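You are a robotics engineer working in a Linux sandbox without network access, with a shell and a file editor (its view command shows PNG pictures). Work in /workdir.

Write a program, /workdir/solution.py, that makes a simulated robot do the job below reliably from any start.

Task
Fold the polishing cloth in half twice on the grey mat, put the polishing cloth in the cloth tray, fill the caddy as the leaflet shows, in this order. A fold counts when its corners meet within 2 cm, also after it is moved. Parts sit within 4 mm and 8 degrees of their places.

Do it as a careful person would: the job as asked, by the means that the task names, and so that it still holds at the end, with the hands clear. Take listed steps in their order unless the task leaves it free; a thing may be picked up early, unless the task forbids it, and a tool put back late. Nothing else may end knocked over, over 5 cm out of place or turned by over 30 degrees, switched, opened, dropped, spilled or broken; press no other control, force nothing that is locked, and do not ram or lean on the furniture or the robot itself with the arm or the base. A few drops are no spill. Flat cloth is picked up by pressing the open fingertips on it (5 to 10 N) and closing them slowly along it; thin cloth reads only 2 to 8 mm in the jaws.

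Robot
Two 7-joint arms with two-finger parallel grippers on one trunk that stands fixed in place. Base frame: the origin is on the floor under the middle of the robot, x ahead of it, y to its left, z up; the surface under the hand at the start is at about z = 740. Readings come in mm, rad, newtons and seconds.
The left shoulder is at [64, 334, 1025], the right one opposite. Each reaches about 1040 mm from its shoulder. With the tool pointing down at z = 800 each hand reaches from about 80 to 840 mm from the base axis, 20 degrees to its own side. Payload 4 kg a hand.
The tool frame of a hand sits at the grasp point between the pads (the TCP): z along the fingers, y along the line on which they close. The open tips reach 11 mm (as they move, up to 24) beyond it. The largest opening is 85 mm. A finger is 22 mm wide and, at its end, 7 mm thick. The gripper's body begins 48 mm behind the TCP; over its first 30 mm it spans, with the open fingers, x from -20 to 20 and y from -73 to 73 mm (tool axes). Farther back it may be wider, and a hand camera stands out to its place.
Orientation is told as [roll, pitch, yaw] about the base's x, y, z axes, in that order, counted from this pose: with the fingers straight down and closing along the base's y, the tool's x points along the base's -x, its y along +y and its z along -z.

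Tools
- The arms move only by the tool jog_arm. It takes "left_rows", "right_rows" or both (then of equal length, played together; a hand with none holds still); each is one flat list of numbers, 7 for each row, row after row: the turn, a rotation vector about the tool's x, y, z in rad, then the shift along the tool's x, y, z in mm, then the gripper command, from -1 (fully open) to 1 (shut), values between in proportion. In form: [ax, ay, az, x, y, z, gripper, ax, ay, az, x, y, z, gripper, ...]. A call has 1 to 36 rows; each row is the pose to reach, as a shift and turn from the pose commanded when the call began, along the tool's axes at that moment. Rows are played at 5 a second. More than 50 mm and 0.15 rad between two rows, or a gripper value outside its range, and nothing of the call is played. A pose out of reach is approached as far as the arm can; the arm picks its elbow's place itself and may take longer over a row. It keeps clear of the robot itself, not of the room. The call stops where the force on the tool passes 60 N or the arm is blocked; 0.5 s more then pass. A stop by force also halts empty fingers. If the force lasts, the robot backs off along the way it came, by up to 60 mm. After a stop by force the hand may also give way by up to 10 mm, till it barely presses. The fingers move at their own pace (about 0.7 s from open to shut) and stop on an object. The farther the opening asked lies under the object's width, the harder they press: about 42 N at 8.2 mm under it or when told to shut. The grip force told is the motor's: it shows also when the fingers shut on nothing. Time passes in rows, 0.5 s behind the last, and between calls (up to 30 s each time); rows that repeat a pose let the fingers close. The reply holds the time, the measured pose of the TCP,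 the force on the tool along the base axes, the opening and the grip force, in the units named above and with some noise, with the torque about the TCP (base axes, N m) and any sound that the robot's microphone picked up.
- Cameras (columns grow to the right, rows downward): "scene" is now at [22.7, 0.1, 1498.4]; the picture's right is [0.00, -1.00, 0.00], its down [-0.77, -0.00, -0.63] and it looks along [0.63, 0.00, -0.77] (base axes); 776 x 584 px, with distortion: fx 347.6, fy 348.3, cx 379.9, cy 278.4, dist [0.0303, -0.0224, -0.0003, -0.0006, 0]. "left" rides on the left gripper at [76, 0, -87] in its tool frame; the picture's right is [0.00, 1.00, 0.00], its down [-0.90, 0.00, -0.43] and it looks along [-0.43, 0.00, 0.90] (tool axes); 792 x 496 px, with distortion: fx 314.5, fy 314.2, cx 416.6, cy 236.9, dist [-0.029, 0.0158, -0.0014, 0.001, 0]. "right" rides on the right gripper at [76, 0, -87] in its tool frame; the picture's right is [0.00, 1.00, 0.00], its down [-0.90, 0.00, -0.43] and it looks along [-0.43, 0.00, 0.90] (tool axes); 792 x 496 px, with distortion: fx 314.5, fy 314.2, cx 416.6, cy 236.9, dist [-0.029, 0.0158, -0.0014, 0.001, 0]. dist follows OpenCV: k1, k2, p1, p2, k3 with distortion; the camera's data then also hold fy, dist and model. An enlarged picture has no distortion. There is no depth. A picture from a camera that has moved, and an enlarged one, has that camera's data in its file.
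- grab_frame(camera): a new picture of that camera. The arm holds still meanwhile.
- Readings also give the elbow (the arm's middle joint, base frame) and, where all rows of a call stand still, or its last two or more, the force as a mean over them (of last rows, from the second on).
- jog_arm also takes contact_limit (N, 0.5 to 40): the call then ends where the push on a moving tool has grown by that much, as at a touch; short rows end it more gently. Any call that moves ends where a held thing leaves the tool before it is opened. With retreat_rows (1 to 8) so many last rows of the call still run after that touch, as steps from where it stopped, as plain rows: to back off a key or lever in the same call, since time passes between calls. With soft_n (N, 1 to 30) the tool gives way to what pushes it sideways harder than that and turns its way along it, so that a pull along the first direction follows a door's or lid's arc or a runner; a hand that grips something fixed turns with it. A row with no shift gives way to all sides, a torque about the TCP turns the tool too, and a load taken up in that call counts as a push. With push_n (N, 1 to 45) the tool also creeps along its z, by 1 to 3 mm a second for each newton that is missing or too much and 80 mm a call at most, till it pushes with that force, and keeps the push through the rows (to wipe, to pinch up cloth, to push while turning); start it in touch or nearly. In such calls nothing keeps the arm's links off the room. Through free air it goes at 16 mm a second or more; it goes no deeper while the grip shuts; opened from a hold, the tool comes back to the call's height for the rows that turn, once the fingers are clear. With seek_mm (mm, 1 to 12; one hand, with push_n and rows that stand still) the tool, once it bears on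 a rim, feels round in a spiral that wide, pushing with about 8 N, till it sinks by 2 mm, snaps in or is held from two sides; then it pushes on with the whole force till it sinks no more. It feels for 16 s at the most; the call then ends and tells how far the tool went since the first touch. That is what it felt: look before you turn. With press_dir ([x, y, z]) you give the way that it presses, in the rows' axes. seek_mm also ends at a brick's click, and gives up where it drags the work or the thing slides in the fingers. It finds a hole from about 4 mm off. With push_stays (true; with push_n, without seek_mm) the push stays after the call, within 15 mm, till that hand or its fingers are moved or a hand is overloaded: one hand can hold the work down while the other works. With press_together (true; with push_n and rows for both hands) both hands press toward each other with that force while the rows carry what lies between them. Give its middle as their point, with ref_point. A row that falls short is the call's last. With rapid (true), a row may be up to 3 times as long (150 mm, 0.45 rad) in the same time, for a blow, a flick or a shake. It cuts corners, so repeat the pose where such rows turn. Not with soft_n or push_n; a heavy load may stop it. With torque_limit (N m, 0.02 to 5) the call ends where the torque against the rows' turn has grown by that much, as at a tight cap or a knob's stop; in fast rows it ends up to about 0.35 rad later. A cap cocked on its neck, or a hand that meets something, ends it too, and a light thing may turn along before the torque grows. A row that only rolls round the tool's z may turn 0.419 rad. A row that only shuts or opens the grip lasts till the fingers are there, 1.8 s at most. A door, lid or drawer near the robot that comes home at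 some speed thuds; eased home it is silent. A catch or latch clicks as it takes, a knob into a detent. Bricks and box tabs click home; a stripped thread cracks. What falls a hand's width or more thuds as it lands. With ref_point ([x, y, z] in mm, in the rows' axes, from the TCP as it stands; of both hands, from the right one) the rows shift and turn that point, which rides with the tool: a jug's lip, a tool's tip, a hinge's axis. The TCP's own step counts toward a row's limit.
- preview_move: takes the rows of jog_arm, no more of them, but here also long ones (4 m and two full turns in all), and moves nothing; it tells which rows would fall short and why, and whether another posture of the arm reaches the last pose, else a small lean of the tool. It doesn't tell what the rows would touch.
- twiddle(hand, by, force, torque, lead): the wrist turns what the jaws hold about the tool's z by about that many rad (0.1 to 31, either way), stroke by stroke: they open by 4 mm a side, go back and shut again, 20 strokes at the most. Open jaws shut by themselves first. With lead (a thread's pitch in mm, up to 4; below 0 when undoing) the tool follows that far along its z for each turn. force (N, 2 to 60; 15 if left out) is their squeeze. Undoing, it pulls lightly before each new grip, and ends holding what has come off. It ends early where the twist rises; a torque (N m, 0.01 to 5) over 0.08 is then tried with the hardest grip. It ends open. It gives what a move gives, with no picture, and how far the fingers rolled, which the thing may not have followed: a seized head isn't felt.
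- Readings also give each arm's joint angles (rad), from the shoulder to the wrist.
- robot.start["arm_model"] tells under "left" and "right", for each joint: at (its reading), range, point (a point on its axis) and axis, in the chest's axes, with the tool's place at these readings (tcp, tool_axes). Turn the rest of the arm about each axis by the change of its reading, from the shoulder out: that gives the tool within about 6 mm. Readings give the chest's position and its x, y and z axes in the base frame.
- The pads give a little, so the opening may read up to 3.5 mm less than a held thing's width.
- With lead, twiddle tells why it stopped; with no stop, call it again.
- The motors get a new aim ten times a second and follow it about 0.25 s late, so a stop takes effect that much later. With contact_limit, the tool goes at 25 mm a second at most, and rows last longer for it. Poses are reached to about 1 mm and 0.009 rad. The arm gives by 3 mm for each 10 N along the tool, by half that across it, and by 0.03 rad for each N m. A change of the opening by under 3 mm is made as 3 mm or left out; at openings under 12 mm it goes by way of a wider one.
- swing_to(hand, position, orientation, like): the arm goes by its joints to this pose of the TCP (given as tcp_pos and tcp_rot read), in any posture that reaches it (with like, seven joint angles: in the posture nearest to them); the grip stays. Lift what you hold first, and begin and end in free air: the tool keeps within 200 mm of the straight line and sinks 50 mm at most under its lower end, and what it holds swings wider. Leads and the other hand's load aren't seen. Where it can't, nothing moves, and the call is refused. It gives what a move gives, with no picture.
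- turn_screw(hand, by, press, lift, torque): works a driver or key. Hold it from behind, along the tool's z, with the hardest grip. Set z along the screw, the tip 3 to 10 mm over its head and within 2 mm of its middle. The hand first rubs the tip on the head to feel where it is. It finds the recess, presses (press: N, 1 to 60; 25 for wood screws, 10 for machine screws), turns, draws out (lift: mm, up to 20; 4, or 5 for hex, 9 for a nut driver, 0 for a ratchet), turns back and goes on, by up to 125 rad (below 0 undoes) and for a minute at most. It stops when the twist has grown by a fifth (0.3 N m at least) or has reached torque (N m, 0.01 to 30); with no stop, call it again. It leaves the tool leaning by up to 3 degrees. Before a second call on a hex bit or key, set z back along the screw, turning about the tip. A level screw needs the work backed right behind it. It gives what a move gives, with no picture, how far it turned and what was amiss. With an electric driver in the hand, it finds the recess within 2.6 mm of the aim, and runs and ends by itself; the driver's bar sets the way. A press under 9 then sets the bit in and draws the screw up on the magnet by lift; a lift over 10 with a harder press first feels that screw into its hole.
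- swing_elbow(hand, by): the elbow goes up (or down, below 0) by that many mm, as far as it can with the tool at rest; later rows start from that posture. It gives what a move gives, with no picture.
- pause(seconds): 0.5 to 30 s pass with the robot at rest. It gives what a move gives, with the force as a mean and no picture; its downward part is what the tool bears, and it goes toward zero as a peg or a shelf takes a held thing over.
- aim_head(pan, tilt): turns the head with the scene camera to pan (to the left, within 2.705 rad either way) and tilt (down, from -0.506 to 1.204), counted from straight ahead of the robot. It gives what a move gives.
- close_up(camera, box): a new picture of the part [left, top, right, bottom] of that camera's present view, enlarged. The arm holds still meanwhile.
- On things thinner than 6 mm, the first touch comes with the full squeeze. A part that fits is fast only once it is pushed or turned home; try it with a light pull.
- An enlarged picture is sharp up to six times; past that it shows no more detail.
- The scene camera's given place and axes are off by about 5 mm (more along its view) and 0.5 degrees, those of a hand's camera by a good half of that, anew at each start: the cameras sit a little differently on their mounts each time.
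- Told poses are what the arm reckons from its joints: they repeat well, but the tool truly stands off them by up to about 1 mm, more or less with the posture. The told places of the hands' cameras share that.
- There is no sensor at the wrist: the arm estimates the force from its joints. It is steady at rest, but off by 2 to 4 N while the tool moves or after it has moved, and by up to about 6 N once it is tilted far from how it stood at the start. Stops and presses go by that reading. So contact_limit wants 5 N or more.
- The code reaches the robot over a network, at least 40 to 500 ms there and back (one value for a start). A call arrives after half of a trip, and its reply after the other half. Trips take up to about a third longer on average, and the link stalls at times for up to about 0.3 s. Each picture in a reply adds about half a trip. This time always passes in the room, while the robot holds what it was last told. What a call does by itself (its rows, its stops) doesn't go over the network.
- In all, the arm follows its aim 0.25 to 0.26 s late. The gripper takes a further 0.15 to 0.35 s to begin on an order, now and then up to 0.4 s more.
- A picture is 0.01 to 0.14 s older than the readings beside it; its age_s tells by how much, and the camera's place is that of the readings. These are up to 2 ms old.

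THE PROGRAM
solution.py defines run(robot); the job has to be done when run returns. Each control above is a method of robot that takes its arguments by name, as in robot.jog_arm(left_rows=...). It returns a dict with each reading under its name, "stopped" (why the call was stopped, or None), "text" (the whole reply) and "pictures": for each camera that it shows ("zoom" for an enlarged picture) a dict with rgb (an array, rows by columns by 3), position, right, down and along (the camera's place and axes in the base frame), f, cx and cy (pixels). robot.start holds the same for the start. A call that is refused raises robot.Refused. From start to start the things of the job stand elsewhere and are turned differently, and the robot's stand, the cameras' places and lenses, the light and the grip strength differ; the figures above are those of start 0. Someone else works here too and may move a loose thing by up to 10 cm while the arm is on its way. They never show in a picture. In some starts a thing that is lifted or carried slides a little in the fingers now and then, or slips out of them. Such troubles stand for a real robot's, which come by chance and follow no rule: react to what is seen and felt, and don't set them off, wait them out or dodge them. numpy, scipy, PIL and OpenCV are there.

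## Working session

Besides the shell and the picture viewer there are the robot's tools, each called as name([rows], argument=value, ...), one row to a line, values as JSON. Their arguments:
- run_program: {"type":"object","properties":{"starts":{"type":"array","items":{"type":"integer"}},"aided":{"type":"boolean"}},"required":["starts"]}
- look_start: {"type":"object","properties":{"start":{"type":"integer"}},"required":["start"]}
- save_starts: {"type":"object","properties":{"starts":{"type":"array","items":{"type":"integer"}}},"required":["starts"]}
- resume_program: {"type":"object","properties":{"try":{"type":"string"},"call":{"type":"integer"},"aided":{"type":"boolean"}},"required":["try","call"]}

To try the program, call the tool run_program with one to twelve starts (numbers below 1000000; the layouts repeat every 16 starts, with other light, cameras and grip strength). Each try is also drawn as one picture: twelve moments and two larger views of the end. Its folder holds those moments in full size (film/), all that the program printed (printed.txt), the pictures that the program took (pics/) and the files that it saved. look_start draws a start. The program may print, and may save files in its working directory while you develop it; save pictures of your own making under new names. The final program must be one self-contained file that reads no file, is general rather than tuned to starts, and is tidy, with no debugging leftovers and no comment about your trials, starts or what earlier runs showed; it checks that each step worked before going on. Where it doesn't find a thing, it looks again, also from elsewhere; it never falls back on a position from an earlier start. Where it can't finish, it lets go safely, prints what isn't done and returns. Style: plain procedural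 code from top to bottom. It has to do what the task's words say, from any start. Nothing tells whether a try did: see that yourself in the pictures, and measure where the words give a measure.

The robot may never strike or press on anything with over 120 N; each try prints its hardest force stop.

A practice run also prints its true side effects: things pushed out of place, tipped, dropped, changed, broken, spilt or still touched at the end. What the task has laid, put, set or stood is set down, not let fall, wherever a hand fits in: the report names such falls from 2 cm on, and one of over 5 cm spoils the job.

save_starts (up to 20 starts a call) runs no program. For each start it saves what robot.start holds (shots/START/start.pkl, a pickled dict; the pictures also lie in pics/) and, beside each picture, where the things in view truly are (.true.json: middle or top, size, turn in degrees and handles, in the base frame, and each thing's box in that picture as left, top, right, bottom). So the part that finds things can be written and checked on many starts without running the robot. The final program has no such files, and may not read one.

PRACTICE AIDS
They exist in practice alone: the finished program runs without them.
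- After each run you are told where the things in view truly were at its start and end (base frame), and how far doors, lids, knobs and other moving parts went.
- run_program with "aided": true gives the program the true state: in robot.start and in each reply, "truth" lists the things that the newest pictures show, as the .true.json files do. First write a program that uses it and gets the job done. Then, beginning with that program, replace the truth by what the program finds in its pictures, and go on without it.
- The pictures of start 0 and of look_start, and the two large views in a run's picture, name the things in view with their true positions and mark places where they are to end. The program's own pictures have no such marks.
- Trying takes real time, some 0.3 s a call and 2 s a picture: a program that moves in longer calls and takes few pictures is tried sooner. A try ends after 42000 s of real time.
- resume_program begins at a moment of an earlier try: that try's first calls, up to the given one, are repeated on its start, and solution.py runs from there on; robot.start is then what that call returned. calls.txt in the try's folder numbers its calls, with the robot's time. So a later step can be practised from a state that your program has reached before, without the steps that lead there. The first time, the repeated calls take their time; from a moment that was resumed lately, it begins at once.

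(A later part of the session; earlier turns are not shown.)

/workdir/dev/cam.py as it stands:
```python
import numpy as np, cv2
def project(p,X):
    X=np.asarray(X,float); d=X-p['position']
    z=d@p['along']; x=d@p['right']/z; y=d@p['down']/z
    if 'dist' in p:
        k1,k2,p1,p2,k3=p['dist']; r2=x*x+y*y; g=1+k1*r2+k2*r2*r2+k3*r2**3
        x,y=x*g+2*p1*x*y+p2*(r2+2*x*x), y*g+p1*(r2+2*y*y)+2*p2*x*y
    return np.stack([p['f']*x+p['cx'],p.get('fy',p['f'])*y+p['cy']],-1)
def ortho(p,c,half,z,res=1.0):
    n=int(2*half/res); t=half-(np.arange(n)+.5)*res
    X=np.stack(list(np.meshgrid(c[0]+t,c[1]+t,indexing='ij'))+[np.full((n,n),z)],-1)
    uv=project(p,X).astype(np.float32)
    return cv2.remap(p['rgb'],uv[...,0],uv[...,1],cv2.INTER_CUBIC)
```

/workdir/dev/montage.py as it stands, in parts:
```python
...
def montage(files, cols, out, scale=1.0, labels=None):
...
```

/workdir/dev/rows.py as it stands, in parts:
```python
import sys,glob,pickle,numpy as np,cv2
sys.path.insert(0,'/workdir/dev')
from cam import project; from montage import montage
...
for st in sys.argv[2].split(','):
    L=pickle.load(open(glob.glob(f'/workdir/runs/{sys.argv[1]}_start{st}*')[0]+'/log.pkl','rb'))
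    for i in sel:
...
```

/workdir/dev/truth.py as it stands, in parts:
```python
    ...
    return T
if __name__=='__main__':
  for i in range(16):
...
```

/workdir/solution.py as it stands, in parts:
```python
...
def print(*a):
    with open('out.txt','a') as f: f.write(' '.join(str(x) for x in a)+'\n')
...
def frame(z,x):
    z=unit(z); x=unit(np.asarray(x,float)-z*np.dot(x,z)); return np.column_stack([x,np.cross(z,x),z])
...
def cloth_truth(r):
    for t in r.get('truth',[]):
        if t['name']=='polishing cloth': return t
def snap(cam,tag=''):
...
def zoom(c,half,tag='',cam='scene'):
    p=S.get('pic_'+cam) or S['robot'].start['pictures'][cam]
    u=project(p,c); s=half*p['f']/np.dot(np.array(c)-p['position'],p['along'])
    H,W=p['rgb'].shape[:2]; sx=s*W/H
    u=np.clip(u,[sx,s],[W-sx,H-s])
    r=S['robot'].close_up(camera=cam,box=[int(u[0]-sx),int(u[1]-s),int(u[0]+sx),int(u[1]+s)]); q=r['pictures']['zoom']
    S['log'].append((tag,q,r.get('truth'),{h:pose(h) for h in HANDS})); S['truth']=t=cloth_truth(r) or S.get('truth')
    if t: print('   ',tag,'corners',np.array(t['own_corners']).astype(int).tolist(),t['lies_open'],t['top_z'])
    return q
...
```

View /workdir/view/a.png

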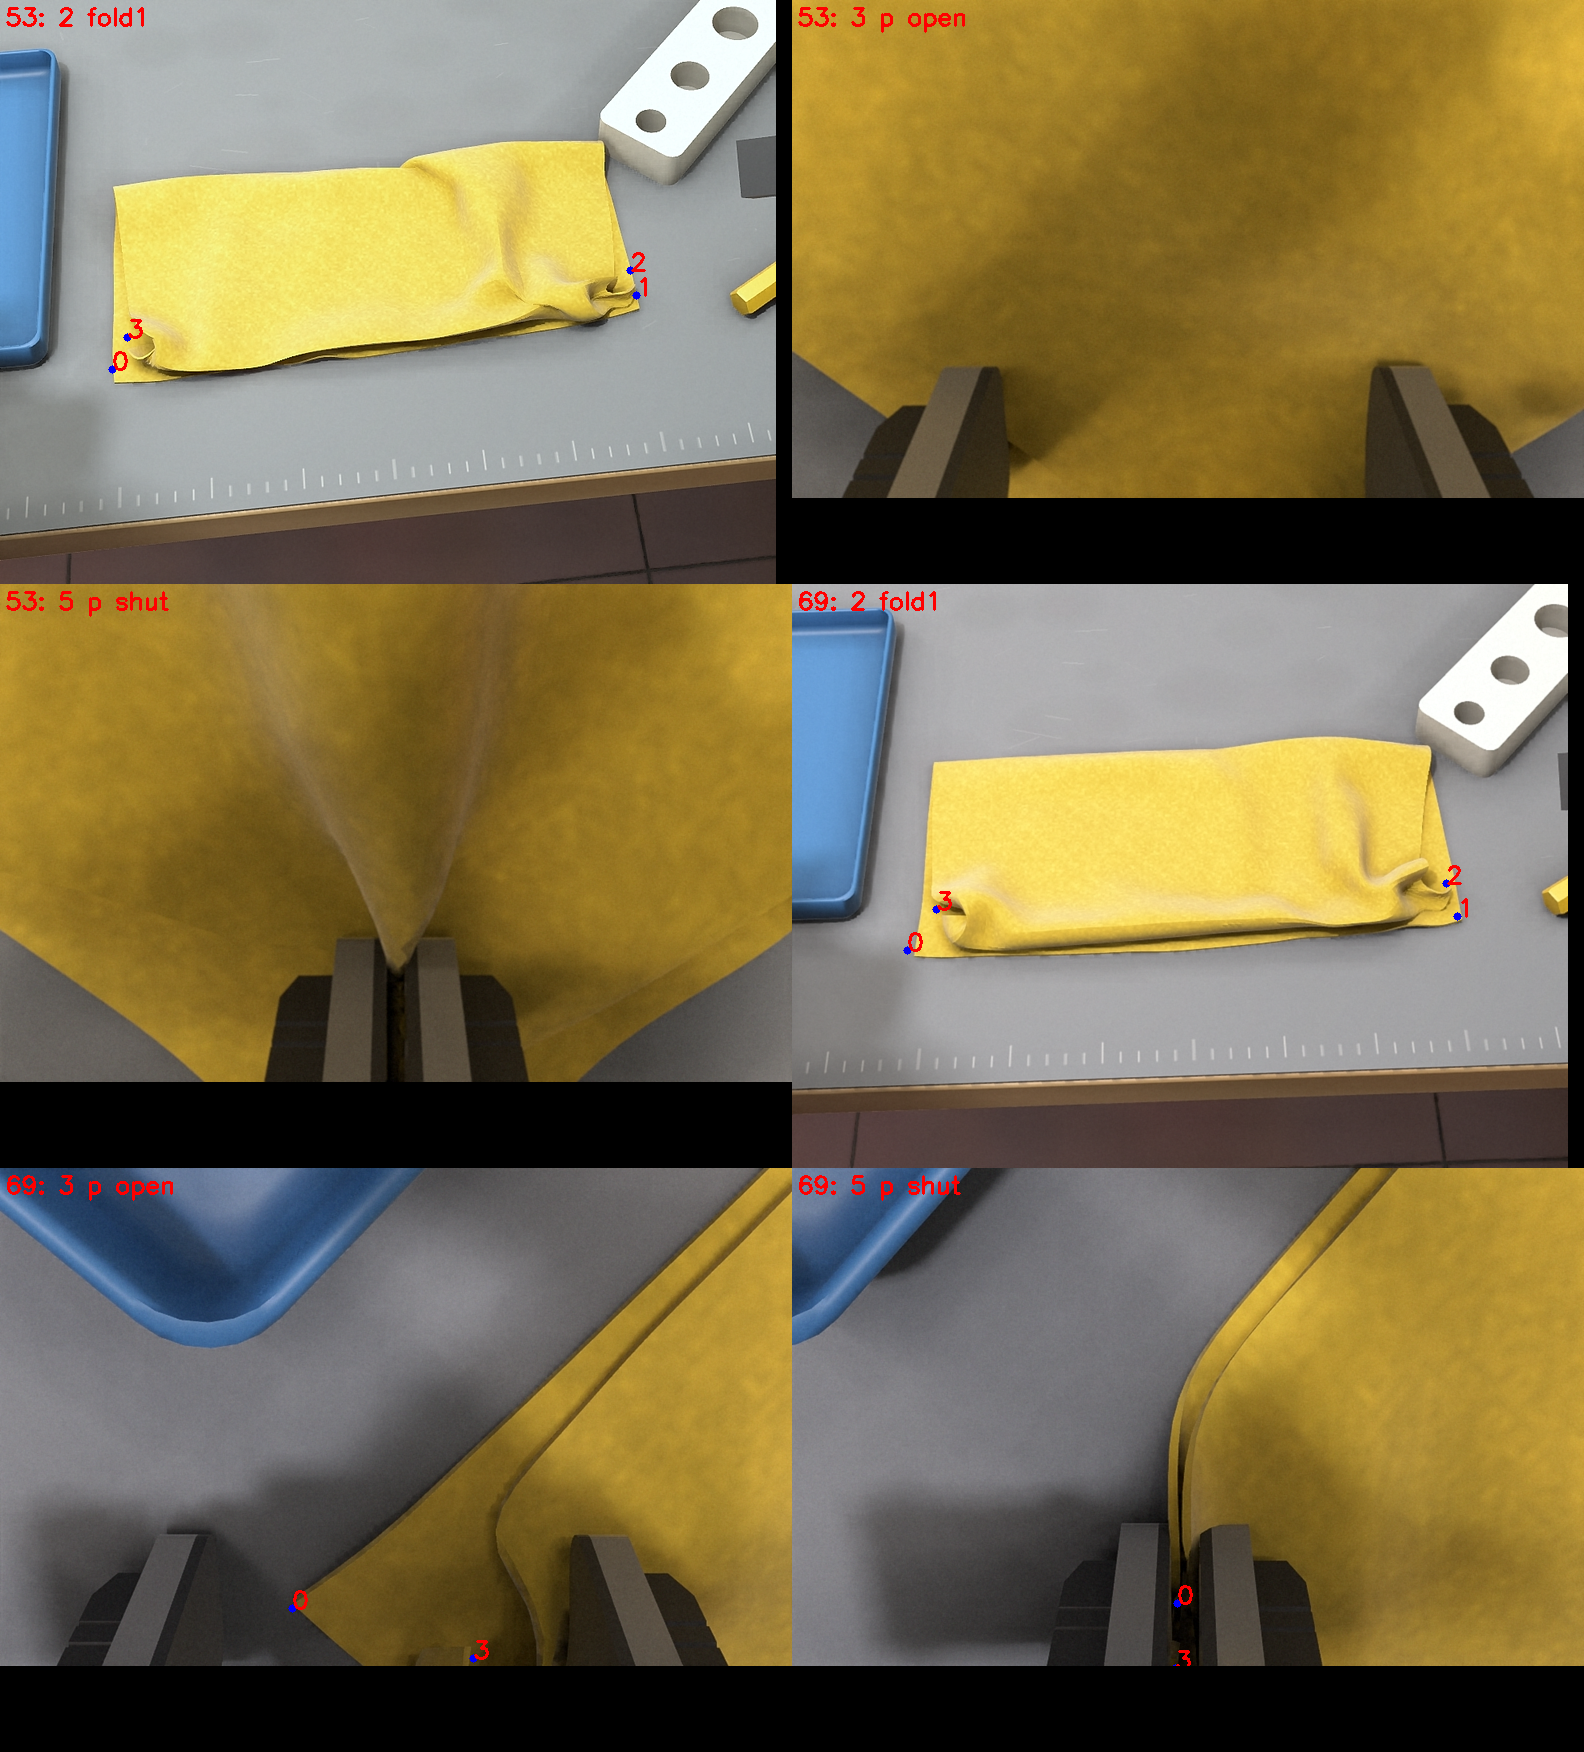

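```bash
mkdir -p /workdir/src && cd /workdir && cat > src/a_core.py <<'E'
"""Fold the polishing cloth twice, lay it in the tray, then fill the cleaning caddy.

Lengths are in mm, angles in rad, places in the robot's base frame.
"""
import cv2
import numpy as np
from scipy.optimize import least_squares
from scipy.spatial.transform import Rotation

HANDS = ("left", "right")
SIDE = {"left": 1, "right": -1}
OTHER = {"left": "right", "right": "left"}
X, Y, Z = np.eye(3)
TOOL_DOWN = np.diag([-1.0, 1.0, -1.0])
TABLE = 740.0
OPEN = 85.0

SHOULDER = {"left": np.array([60.0, 332.0, 1025.0]), "right": np.array([60.0, -332.0, 1025.0])}
UPPER_ARM, FOREARM, WRIST_TO_TCP = 421.0, 314.5, 309.5
JOINT_SIGN = {"left": np.array([-1, 1, 1, 1, 1, 1, 1]), "right": np.array([1, 1, -1, 1, -1, 1, -1])}
JOINT_LIMIT = np.array([3.054, 2.199, 3.054, 2.53, 3.054, 2.042, 3.054])

state = {}


class Failed(Exception):
    """A step did not work out."""


# ---------------------------------------------------------------- geometry

def vec(*values):
    return np.array(values, float)


def norm(v):
    return float(np.linalg.norm(v))


def unit(v):
    return np.asarray(v, float) / (norm(v) + 1e-12)


def level(p, z=0.0):
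    return vec(p[0], p[1], z)


def heading(angle):
    return vec(np.cos(angle), np.sin(angle), 0)


def bearing(v):
    return float(np.arctan2(v[1], v[0]))


def wrap(angle):
    return (angle + np.pi) % (2 * np.pi) - np.pi


def spin(axis, angle):
    return Rotation.from_rotvec(unit(axis) * angle).as_matrix()


def upright(camera_side):
    """The tool straight down, with its camera on the given side."""
    x = unit(level(camera_side))
    return np.column_stack([x, np.cross(-Z, x), -Z])


def pointed(R, toward, angle):
    """The tool tipped so that its fingers point more toward a level direction."""
    return spin(np.cross(-Z, level(toward)), angle) @ R


def tip_length(gap):
    """How far the fingertips reach beyond the TCP at this opening."""
    return 24 - 57.15 + np.sqrt(57.15 ** 2 - (gap / 2 - 6.2) ** 2)


def tips_at(p, R, gap=0.0):
    """The waypoint that has the middle of the fingertips at p."""
    return p - tip_length(gap) * R[:, 2], R, gap


# ---------------------------------------------------------------- arms

def pose(hand):
    now = state["now"]
    R = Rotation.from_euler("xyz", now[hand + "_tcp_rot"]).as_matrix() @ TOOL_DOWN
    return np.array(now[hand + "_tcp_pos"], float), R


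def tips(hand):
    p, R = pose(hand)
    return p + tip_length(state["gap"][hand]) * R[:, 2]


def width(hand):
    return state["now"][hand + "_gripper_width"]


def joints(hand):
    return np.array(state["now"][hand + "_joint angles"])


def move(ways, step=40.0, hold=0, **options):
    """Play each hand's waypoints (place, rotation, opening; None keeps it) in straight lines.

    Returns whether the hands got there.
    """
    ways = {hand: way if isinstance(way, list) else [way] for hand, way in ways.items()}
    last = {hand: (*state["aim"][hand], state["gap"][hand]) for hand in ways}
    rows = {hand: [] for hand in ways}
    for goals in zip(*ways.values()):
        count, legs = 1, {}
        for hand, goal in zip(ways, goals):
            goal = (*goal, None, None)
            p, R, gap = (old if new is None else new for old, new in zip(last[hand], goal))
            turn = Rotation.from_matrix(last[hand][1].T @ R).as_rotvec()
            count = max(count, int(np.ceil(max(norm(p - last[hand][0]) / step, norm(turn) / 0.145))))
            legs[hand] = (*last[hand][:2], p - last[hand][0], turn, gap)
            last[hand] = (p, R, gap)
        for hand, (p, R, shift, turn, gap) in legs.items():
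            rows[hand] += [(p + shift * k, R @ Rotation.from_rotvec(turn * k).as_matrix(), gap)
                           for k in np.arange(1, count + 1) / count]
    rows = {hand: played + played[-1:] * hold for hand, played in rows.items()}
    for first in range(0, len(next(iter(rows.values()))), 36):
        lists = {}
        for hand in ways:
            p0, R0 = state["aim"][hand]
            lists[hand + "_rows"] = [
                float(number) for p, R, gap in rows[hand][first:first + 36]
                for number in (*Rotation.from_matrix(R0.T @ R).as_rotvec(), *R0.T @ (p - p0), 1 - 2 * gap / OPEN)]
        state["now"] = now = state["robot"].jog_arm(**lists, **options)
        arrived = not now["stopped"] and "out of reach" not in now["text"]
        for hand in ways:
            p, R, state["gap"][hand] = rows[hand][first:first + 36][-1]
            state["aim"][hand] = (p, R) if arrived and "push_n" not in options else pose(hand)
        if not arrived:
            return False
    return True


def euler_zyz(M):
    """Both sets of joint angles of a ball joint for each rotation in M."""
    angles = np.stack([np.arctan2(M[:, 1, 2], M[:, 0, 2]), np.arccos(np.clip(M[:, 2, 2], -1, 1)),
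                       np.arctan2(M[:, 2, 1], -M[:, 2, 0])], axis=-1)
    return angles, wrap(angles * [1, -1, 1] + [np.pi, 0, np.pi])


def postures(hand, p, R, count=120):
    """Joint angles and elbow places of all postures that reach a pose, joint limits aside."""
    wrist, shoulder = p - WRIST_TO_TCP * R[:, 2], SHOULDER[hand]
    span = norm(wrist - shoulder)
    if not 235 < span < UPPER_ARM + FOREARM - 4:
        return np.zeros((0, 7)), np.zeros((0, 3))
    line = (wrist - shoulder) / span
    along = (UPPER_ARM ** 2 - FOREARM ** 2 + span ** 2) / (2 * span)
    aside = unit(np.cross(line, vec(-0.001, 0, 1)))
    swivel = np.linspace(-np.pi, np.pi, count, endpoint=False)[:, None]
    circle = np.cos(swivel) * np.cross(aside, line) + np.sin(swivel) * aside
    elbows = shoulder + along * line + np.sqrt(UPPER_ARM ** 2 - along ** 2) * circle
    upper, fore = (elbows - shoulder) / UPPER_ARM, (wrist - elbows) / FOREARM
    hinge = np.cross(upper, fore)
    hinge /= np.linalg.norm(hinge, axis=1, keepdims=True)
    upper_axes = np.stack([np.cross(hinge, upper), hinge, upper], axis=-1)
    fore_axes = np.stack([np.cross(hinge, fore), hinge, fore], axis=1)
    bend = np.arccos(np.sum(upper * fore, axis=1, keepdims=True))
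    angles = [np.hstack([first, bend, last]) for first in euler_zyz(upper_axes)
              for last in euler_zyz(fore_axes @ R @ np.diag([-1.0, -1.0, 1.0]))]
    return np.vstack(angles) * JOINT_SIGN[hand], np.tile(elbows, (4, 1))


def joint_room(angles):
    return np.min(JOINT_LIMIT - np.abs(angles), axis=-1)
E
cat > src/z_dev.py <<'E'


# ---- dev only
import os, re, sys, pickle, time, traceback
say = print
LOG = []
def note(*a):
    def f(x):
        if isinstance(x, np.ndarray): return str(np.round(x, 2 if x.size and abs(x).max() < 7 else 0).tolist()).replace('.0,', ',').replace('.0]', ']').replace(' ', '')
        if isinstance(x, (float, np.floating)): return f'{x:.2f}'
        return str(x)
    with open('out.txt', 'a') as o: o.write(' '.join(f(x) for x in a) + '\n')
def variant():
    m = re.search(r'start(\d+)', os.getcwd()); return int(m.group(1)) // 16 if m else None
TRUTH = {}
def true_corners(): return np.array(TRUTH['polishing cloth']['own_corners'])
class Spy:
    def __init__(s, robot):
        s.r = robot; s.start = robot.start; s.Refused = robot.Refused; s.n = 0; s.t0 = time.time(); s.clock = 0
        for t in robot.start.get('truth', []): TRUTH[t['name']] = t
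    def __getattr__(s, name):
        def call(**kw):
            who = '<'.join(f.name for f in traceback.extract_stack()[::-1][1:5] if f.name not in ('move', 'look', 'run', '<module>', '<listcomp>'))
            try: r = getattr(s.r, name)(**kw)
            except s.Refused as e: note('REFUSED', name, who, e); raise
            s.n += 1; s.clock = r.get('clock', s.clock)
            for t in r.get('truth') or []: TRUTH[t['name']] = t
            e = dict(n=s.n, name=name, who=who, kw=kw, r={k: v for k, v in r.items() if k != 'pictures'}, aim=dict(state.get('aim', {})))
            for k, p in (r.get('pictures') or {}).items():
                e['pic'] = dict(p, rgb=cv2.imencode('.jpg', np.ascontiguousarray(p['rgb']), [1, 97, cv2.IMWRITE_JPEG_SAMPLING_FACTOR, cv2.IMWRITE_JPEG_SAMPLING_FACTOR_444])[1]); e['fix'] = dict(state.get('fix', {}))
            with open('log.pkl', 'ab') as o: pickle.dump(e, o)
            t = f'#{s.n} [{s.clock:.0f} {time.time()-s.t0:.0f}] {name[:5]} {who}'
            if 'left_tcp_pos' in r:
                for h in HANDS:
                    if h + '_rows' in kw or kw.get('hand') == h:
                        t += f" |{h[0]} {r[h+'_tcp_pos']} F{np.round(r[h+'_wrist_force']).astype(int).tolist()} w{r[h+'_gripper_width']} e{np.round(r[h+'_elbow']).astype(int).tolist()} j{joint_room(np.array(r[h+'_joint angles'])):.2f}"
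                ex = [l for l in r['text'].split('\n') if l and not l.startswith(('clock', 'left_', 'right_', 'chest', 'head', 'left joints', 'right joints', 'truth'))]
                t += ' ' + ' '.join(ex)[:260]
            else: t += ' ' + kw.get('camera', '')
            note(t.replace(', ', ','))
            return r
        return call
main_run = globals().get('run')
def run(robot):
    try: (globals().get('experiment') or main_run)(Spy(robot))
    except Exception:
        note(traceback.format_exc()); say(traceback.format_exc()[-600:])
E
cat > dev/build.sh <<'E'
#!/bin/bash
# dev/build.sh [experiment files]  -> solution.py with the spy;   dev/build.sh final -> clean solution.py
cd /workdir
if [ "$1" = final ]; then cat src/[a-y]_*.py | grep -v '#dbg$' > solution.py; else cat src/[a-y]_*.py "$@" src/z_dev.py > solution.py; fi
python3 -m py_compile solution.py && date
E
chmod +x dev/build.sh
cat > dev/logs.py <<'E'
import glob,pickle,numpy as np,cv2,sys
sys.path.insert(0,'/workdir/dev')
from cam import project; from montage import montage
def load(run,st):
    d=glob.glob(f'/workdir/runs/{int(run):03d}_start{st}')+glob.glob(f'/workdir/runs/{int(run):03d}_start{st}_*'); L=[]
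    with open(d[0]+'/log.pkl','rb') as f:
        while True:
            try: L.append(pickle.load(f))
            except EOFError: break
    return L
def starts(run): return sorted(int(d.split('start')[1].split('_')[0]) for d in glob.glob(f'/workdir/runs/{int(run):03d}_start*'))
def pic(e): return dict(e['pic'],rgb=cv2.imdecode(e['pic']['rgb'],1))
def tr(e): return {t['name']:t for t in e['r'].get('truth') or []}
def draw(e,mark=True):
    p=pic(e); im=p['rgb'][...,::-1].copy(); T=tr(e)
    if mark and 'polishing cloth' in T:
        for k,u in enumerate(np.clip(project(p,T['polishing cloth']['own_corners']),-999,9999).astype(int)):
            cv2.circle(im,tuple(u.tolist()),4,(255,0,0),-1); cv2.putText(im,str(k),tuple(u.tolist()),0,.8,(0,0,255),2)
    return im
if __name__=='__main__':
    # logs.py RUN starts|all scale cols SEL   SEL: python list of picture indices, '#n,n' call numbers, or a regex on the caller
    import re
    run=sys.argv[1]; sts=starts(run) if sys.argv[2]=='all' else sys.argv[2].split(','); sel=sys.argv[5]; ims=[];lab=[]
    for st in sts:
        P=[e for e in load(run,st) if 'pic' in e]
        if sel[0]=='[': E=[P[i] if -len(P)<=i<len(P) else None for i in eval(sel)]
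        elif sel[0]=='#': E=[e for e in P if e['n'] in eval(sel[1:]+',')]
        else: E=[e for e in P if re.search(sel,e['who']+' '+e['kw'].get('camera',''))]
        for e in E:
            ims.append(draw(e) if e else np.zeros((9,9,3),np.uint8)); lab.append(f"{st} #{e['n']} {e['who'][:28]}" if e else '')
    montage(ims,int(sys.argv[4]),'/workdir/view/a.png',float(sys.argv[3]),lab); print(len(ims))
E
cat > dev/e5.py <<'E'

def begin(robot):
    state.update(robot=robot, now=robot.start if 'left_tcp_pos' in robot.start else robot.pause(seconds=.5))
    state['aim']={h:pose(h) for h in HANDS}; state['gap']={h:OPEN for h in HANDS}; state['floor']={}
from_cam=lambda p,Xw:(lambda d:vec(p['cx']+p['f']*(d@p['right'])/(d@p['along']),p['cy']+p['f']*(d@p['down'])/(d@p['along'])))(Xw-np.array(p['position']))
def K(tag,c,half=190):
    p=state['robot'].start['pictures']['scene']; u=from_cam(p,np.array(c,float)); s=half*p['f']/norm(c-np.array(p['position']))
    state['robot'].close_up(camera='scene',box=[int(u[0]-s*1.33),int(u[1]-s),int(u[0]+s*1.33),int(u[1]+s)])
    k=true_corners(); note('K',tag,k,TRUTH['polishing cloth']['top_z']); return k
def hz(h): state['robot'].close_up(camera=h,box=[257,130,577,330])
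def rolled(h,R):
    R0=state['aim'][h][1]; q7=joints(h)[6]*JOINT_SIGN[h][6]
    x=R0.T@R[:,0]; a=np.arctan2(x[1],x[0]); a=wrap(q7+a)-q7
    return R0@spin(Z,a/2)
def sweep_rows(h,c,u,cam,a,tilt,press=1.5,n=None,extra=23):
    g=a+extra; side=np.cross(Z,u); R=pointed(upright(side*np.sign(side@cam)),u,tilt)
    P=lambda w,dz=0: tips_at(level(c,state['floor'][h]-press+dz+(w/2+7)*np.sin(tilt))-u*w/2,R,w)
    return [P(g,50),P(g,8),P(g)],[P(w) for w in np.linspace(g,0,(n or int(np.ceil(g/10)))+1)[1:]]
def do_grip(rows,pics=False):
    move({h:[((state['aim'][h][0]+r[0][0][0])/2+Z*20,rolled(h,r[0][0][1]),r[0][0][2])]+r[0] for h,r in rows.items()},hold=1)
    move({h:r[1] for h,r in rows.items()},hold=3)
    if pics:
        for h in rows: hz(h)
def let_go(outs,gap=20):
    move({h:(None,None,gap) for h in outs},hold=1)
    move({h:[(state['aim'][h][0]+o*12+Z*14,),(state['aim'][h][0]+o*25+Z*70,None,50)] for h,o in outs.items()},step=20)
def park(): move({'left':(vec(470,290,920),),'right':(vec(470,-290,920),)})
def experiment(robot):
    begin(robot); v=variant()%12
    a=(22,28)[v%2]; mode=(v//2)%3; lean=(.09,.45)[v//6]; slack=3
    tilt2=np.radians((2,5,3.5)[v%3]); a2=(25,32)[(v//3)%2]; press2=(1.5,2.5)[v//6]
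    note('VAR a',a,'mode',mode,'lean',lean,'tilt2',np.degrees(tilt2),'a2',a2,'press2',press2)
    k=true_corners(); F=403; yc=0
    Rl,Rr=upright(X),upright(-Y)
    move({'left':[(vec(440,150,1000),rolled('left',Rl)),(vec(450,170,880),Rl,50)],'right':[(vec(480,-250,1000),rolled('right',Rr)),(vec(450,-100,880),Rr,50)]})
    move({h:[(level(state['aim'][h][0],765),),(level(state['aim'][h][0],758.5),)] for h in HANDS},hold=2)
    state['floor']={h:pose(h)[0][2]-tip_length(50) for h in HANDS}; note(state['floor'])
    move({h:(level(state['aim'][h][0],860),) for h in HANDS})
    dl,dr=-Y,unit(vec(1,-.15,0))
    do_grip({'left':sweep_rows('left',k[3]+25*dl,dl,X,25,.06),'right':sweep_rows('right',k[2]+25*dr,dr,-Y,25,.06)})
    note('W',width('left'),width('right'))
    def R_of(h,yaw,inward,fwd):
        s=SIDE[h]; return pointed(pointed(upright(heading(s*(np.pi/2-yaw))),-s*Y,inward),X,fwd)
    def both(pts,w,**kw): move({h:[tips_at(vec(x,yc+SIDE[h]*(w+dw),z),R_of(h,*r)) for x,z,dw,r in pts] for h in HANDS},**kw)
    H=(0,.4,.15)
    both([(560,900,-40,(.4,.2,.1)),(480,1070,-10,H),(F+10,1070,0,H)],137,hold=1)
    K('hang0',vec(F,0,920),230)
    both([(F+10,1040,0,H),(F+150,910,0,H),(F+290,790,0,(0,.2,.3)),(F+330,755,0,(0,0,.3))],137,step=30)
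    let_go({h:X for h in HANDS}); park()
    k=K('rough',vec(F+180,0,740),230)
    near=sorted(np.argsort(k[:,0])[:2],key=lambda i:-k[i,1]); il,ir=near
    ml,mr=[[j for j in ((i+1)%4,(i-1)%4) if j not in near][0] for i in near]
    e=unit(level(k[il]-k[ir])); f=np.cross(e,Z); d={'left':unit(f-e),'right':unit(f+e)}
    do_grip({h:sweep_rows(h,k[i]+a*d[h],d[h],X,a,.05) for h,i in zip(HANDS,near)},True)
    note('W',width('left'),width('right'))
    o=a*.707; w=157.5-o-slack; H=[(.785,0,.15),(0,0,.15),(0,.6,.15)][mode]; M=[(.785,0,.15),(0.2,0,.15),(0.2,.3,.15)][mode]
    both([(F+130,830,-5,M),(F+150,1000,-5,H),(F+100,1075,0,H),(F+15,1075,0,H)],w,hold=1)
    K('hang',vec(F,0,920),230)
    both([(F+15,1042,0,H),(F+120,945,0,H),(F+265,820,0,M)],w,step=30)
    k=K('laid',vec(F+120,0,740),200)
    B={'left':k[ml],'right':k[mr]}; e=unit(level(k[ml]-k[mr])); f=np.cross(e,Z); mid=level(k[ml]+k[mr])/2
    ways={}
    for h in HANDS:
        s=SIDE[h]; dd=unit(f-s*e); Rend=pointed(upright(np.cross(Z,dd)*s),dd,lean); R0=state['aim'][h][1]
        rv=Rotation.from_matrix(Rend@R0.T).as_rotvec()
        ways[h]=[tips_at(mid+f*x+s*e*(w+slack*t)+Z*(740+z),Rotation.from_rotvec(rv*t).as_matrix()@R0) for x,z,t in ((190,105,.1),(140,110,.3),(80,80,.6),(o+15,35,.9),(o,6+7*np.sin(lean),1))]
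    move(ways,step=30,hold=1)
    let_go({h:-unit(f-SIDE[h]*e) for h in HANDS}); park()
    k=K('fold1',vec(F+110,0,740),170); say('E1',np.round(k[il]-k[ml]),np.round(k[ir]-k[mr])); note('E1',k[il]-k[ml],k[ir]-k[mr])
    # second fold, left to right
    e=unit(level(k[ml]-k[mr])); f=np.cross(e,Z); dd=unit(f-e); tip=level(k[il]+k[ml])/2; goal=level(k[ir]+k[mr])/2; o2=a2*.707
    do_grip({'right':sweep_rows('right',tip+a2*dd,dd,X,a2,tilt2,press2)},True)
    G=tips('right')+Z*4; Rn=state['aim']['right'][1]
    move({'right':tips_at(G,pointed(Rn,X,.35))})
    do_grip({'left':sweep_rows('left',tip+f*142-e*22,-e,X,22,.05)},True)
    note('W',width('left'),width('right')); Rf=state['aim']['left'][1]
    ways={h:[] for h in HANDS}; span=norm(goal-tip)
    for t,z in ((.1,35),(.3,90),(.5,115),(.7,88),(.88,35),(1,9)):
        Rr=pointed(spin(Z,-np.pi/2*t)@Rn,X,.35)
        ways['right'].append(tips_at(tip+f*o2-e*(o2+(span-2*o2)*t)+Z*(740+z),Rr))
        ways['left'].append(tips_at(tip+f*(142-3*np.sin(np.pi*t))-e*(22+(span-44)*t)+Z*(740+z),pointed(Rf,-e,-.1*t)))
    move({h:x[:2] for h,x in ways.items()},step=30)
    k=K('lift2',vec(F+110,0,740),170)
    move({h:x[2:] for h,x in ways.items()},step=30,hold=1)
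    let_go({'left':-e,'right':-unit(f+e)}); park()
    k=K('fold2',vec(F+110,-70,740),130); sp=lambda k:round(max(norm(p-q) for p in k for q in k)); say('E2',sp(k)); note('E2',sp(k),k-k.mean(0))
    if sp(k)>60: return
    dd=unit(f+e); tip=level(k.mean(0))
    do_grip({'right':sweep_rows('right',tip+a2*dd,dd,-Y,a2,tilt2,press2)},True)
    Rn=state['aim']['right'][1]; move({'right':tips_at(tips('right')+Z*4,pointed(Rn,Y,.2))})
    do_grip({'left':sweep_rows('left',tip+e*140+f*25,f,Y,25,tilt2,press2)},True)
    note('W',width('left'),width('right'))
    T=vec(618,300,744); w=(140-o2)/2-2; mid=(tips('left')+tips('right'))/2; Rs={'left':upright(Y),'right':pointed(upright(heading(-np.pi/4)),Y,.3)}
    def carry(pts,**kw): move({h:[tips_at(p+SIDE[h]*w*Y,Rs[h]) for p in pts] for h in HANDS},**kw)
    carry([mid+vec(40,0,50),mid+vec(90,0,185)],step=30,hold=1)
    K('lift3',vec(F+110,-70,800),170)
    carry([T+vec(85,9,185)],hold=1); carry([T+vec(85,9,140),T+vec(-60,9,12)],step=25,hold=1)
    let_go({'left':-X,'right':-unit(X+Y)}); move({'left':(vec(470,480,920),),'right':(vec(470,-100,920),)})
    k=K('tray',T,140); say('E3',sp(k)); note('E3',sp(k),k-k.mean(0))
E
dev/build.sh dev/e5.py
```

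```text
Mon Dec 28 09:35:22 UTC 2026
```

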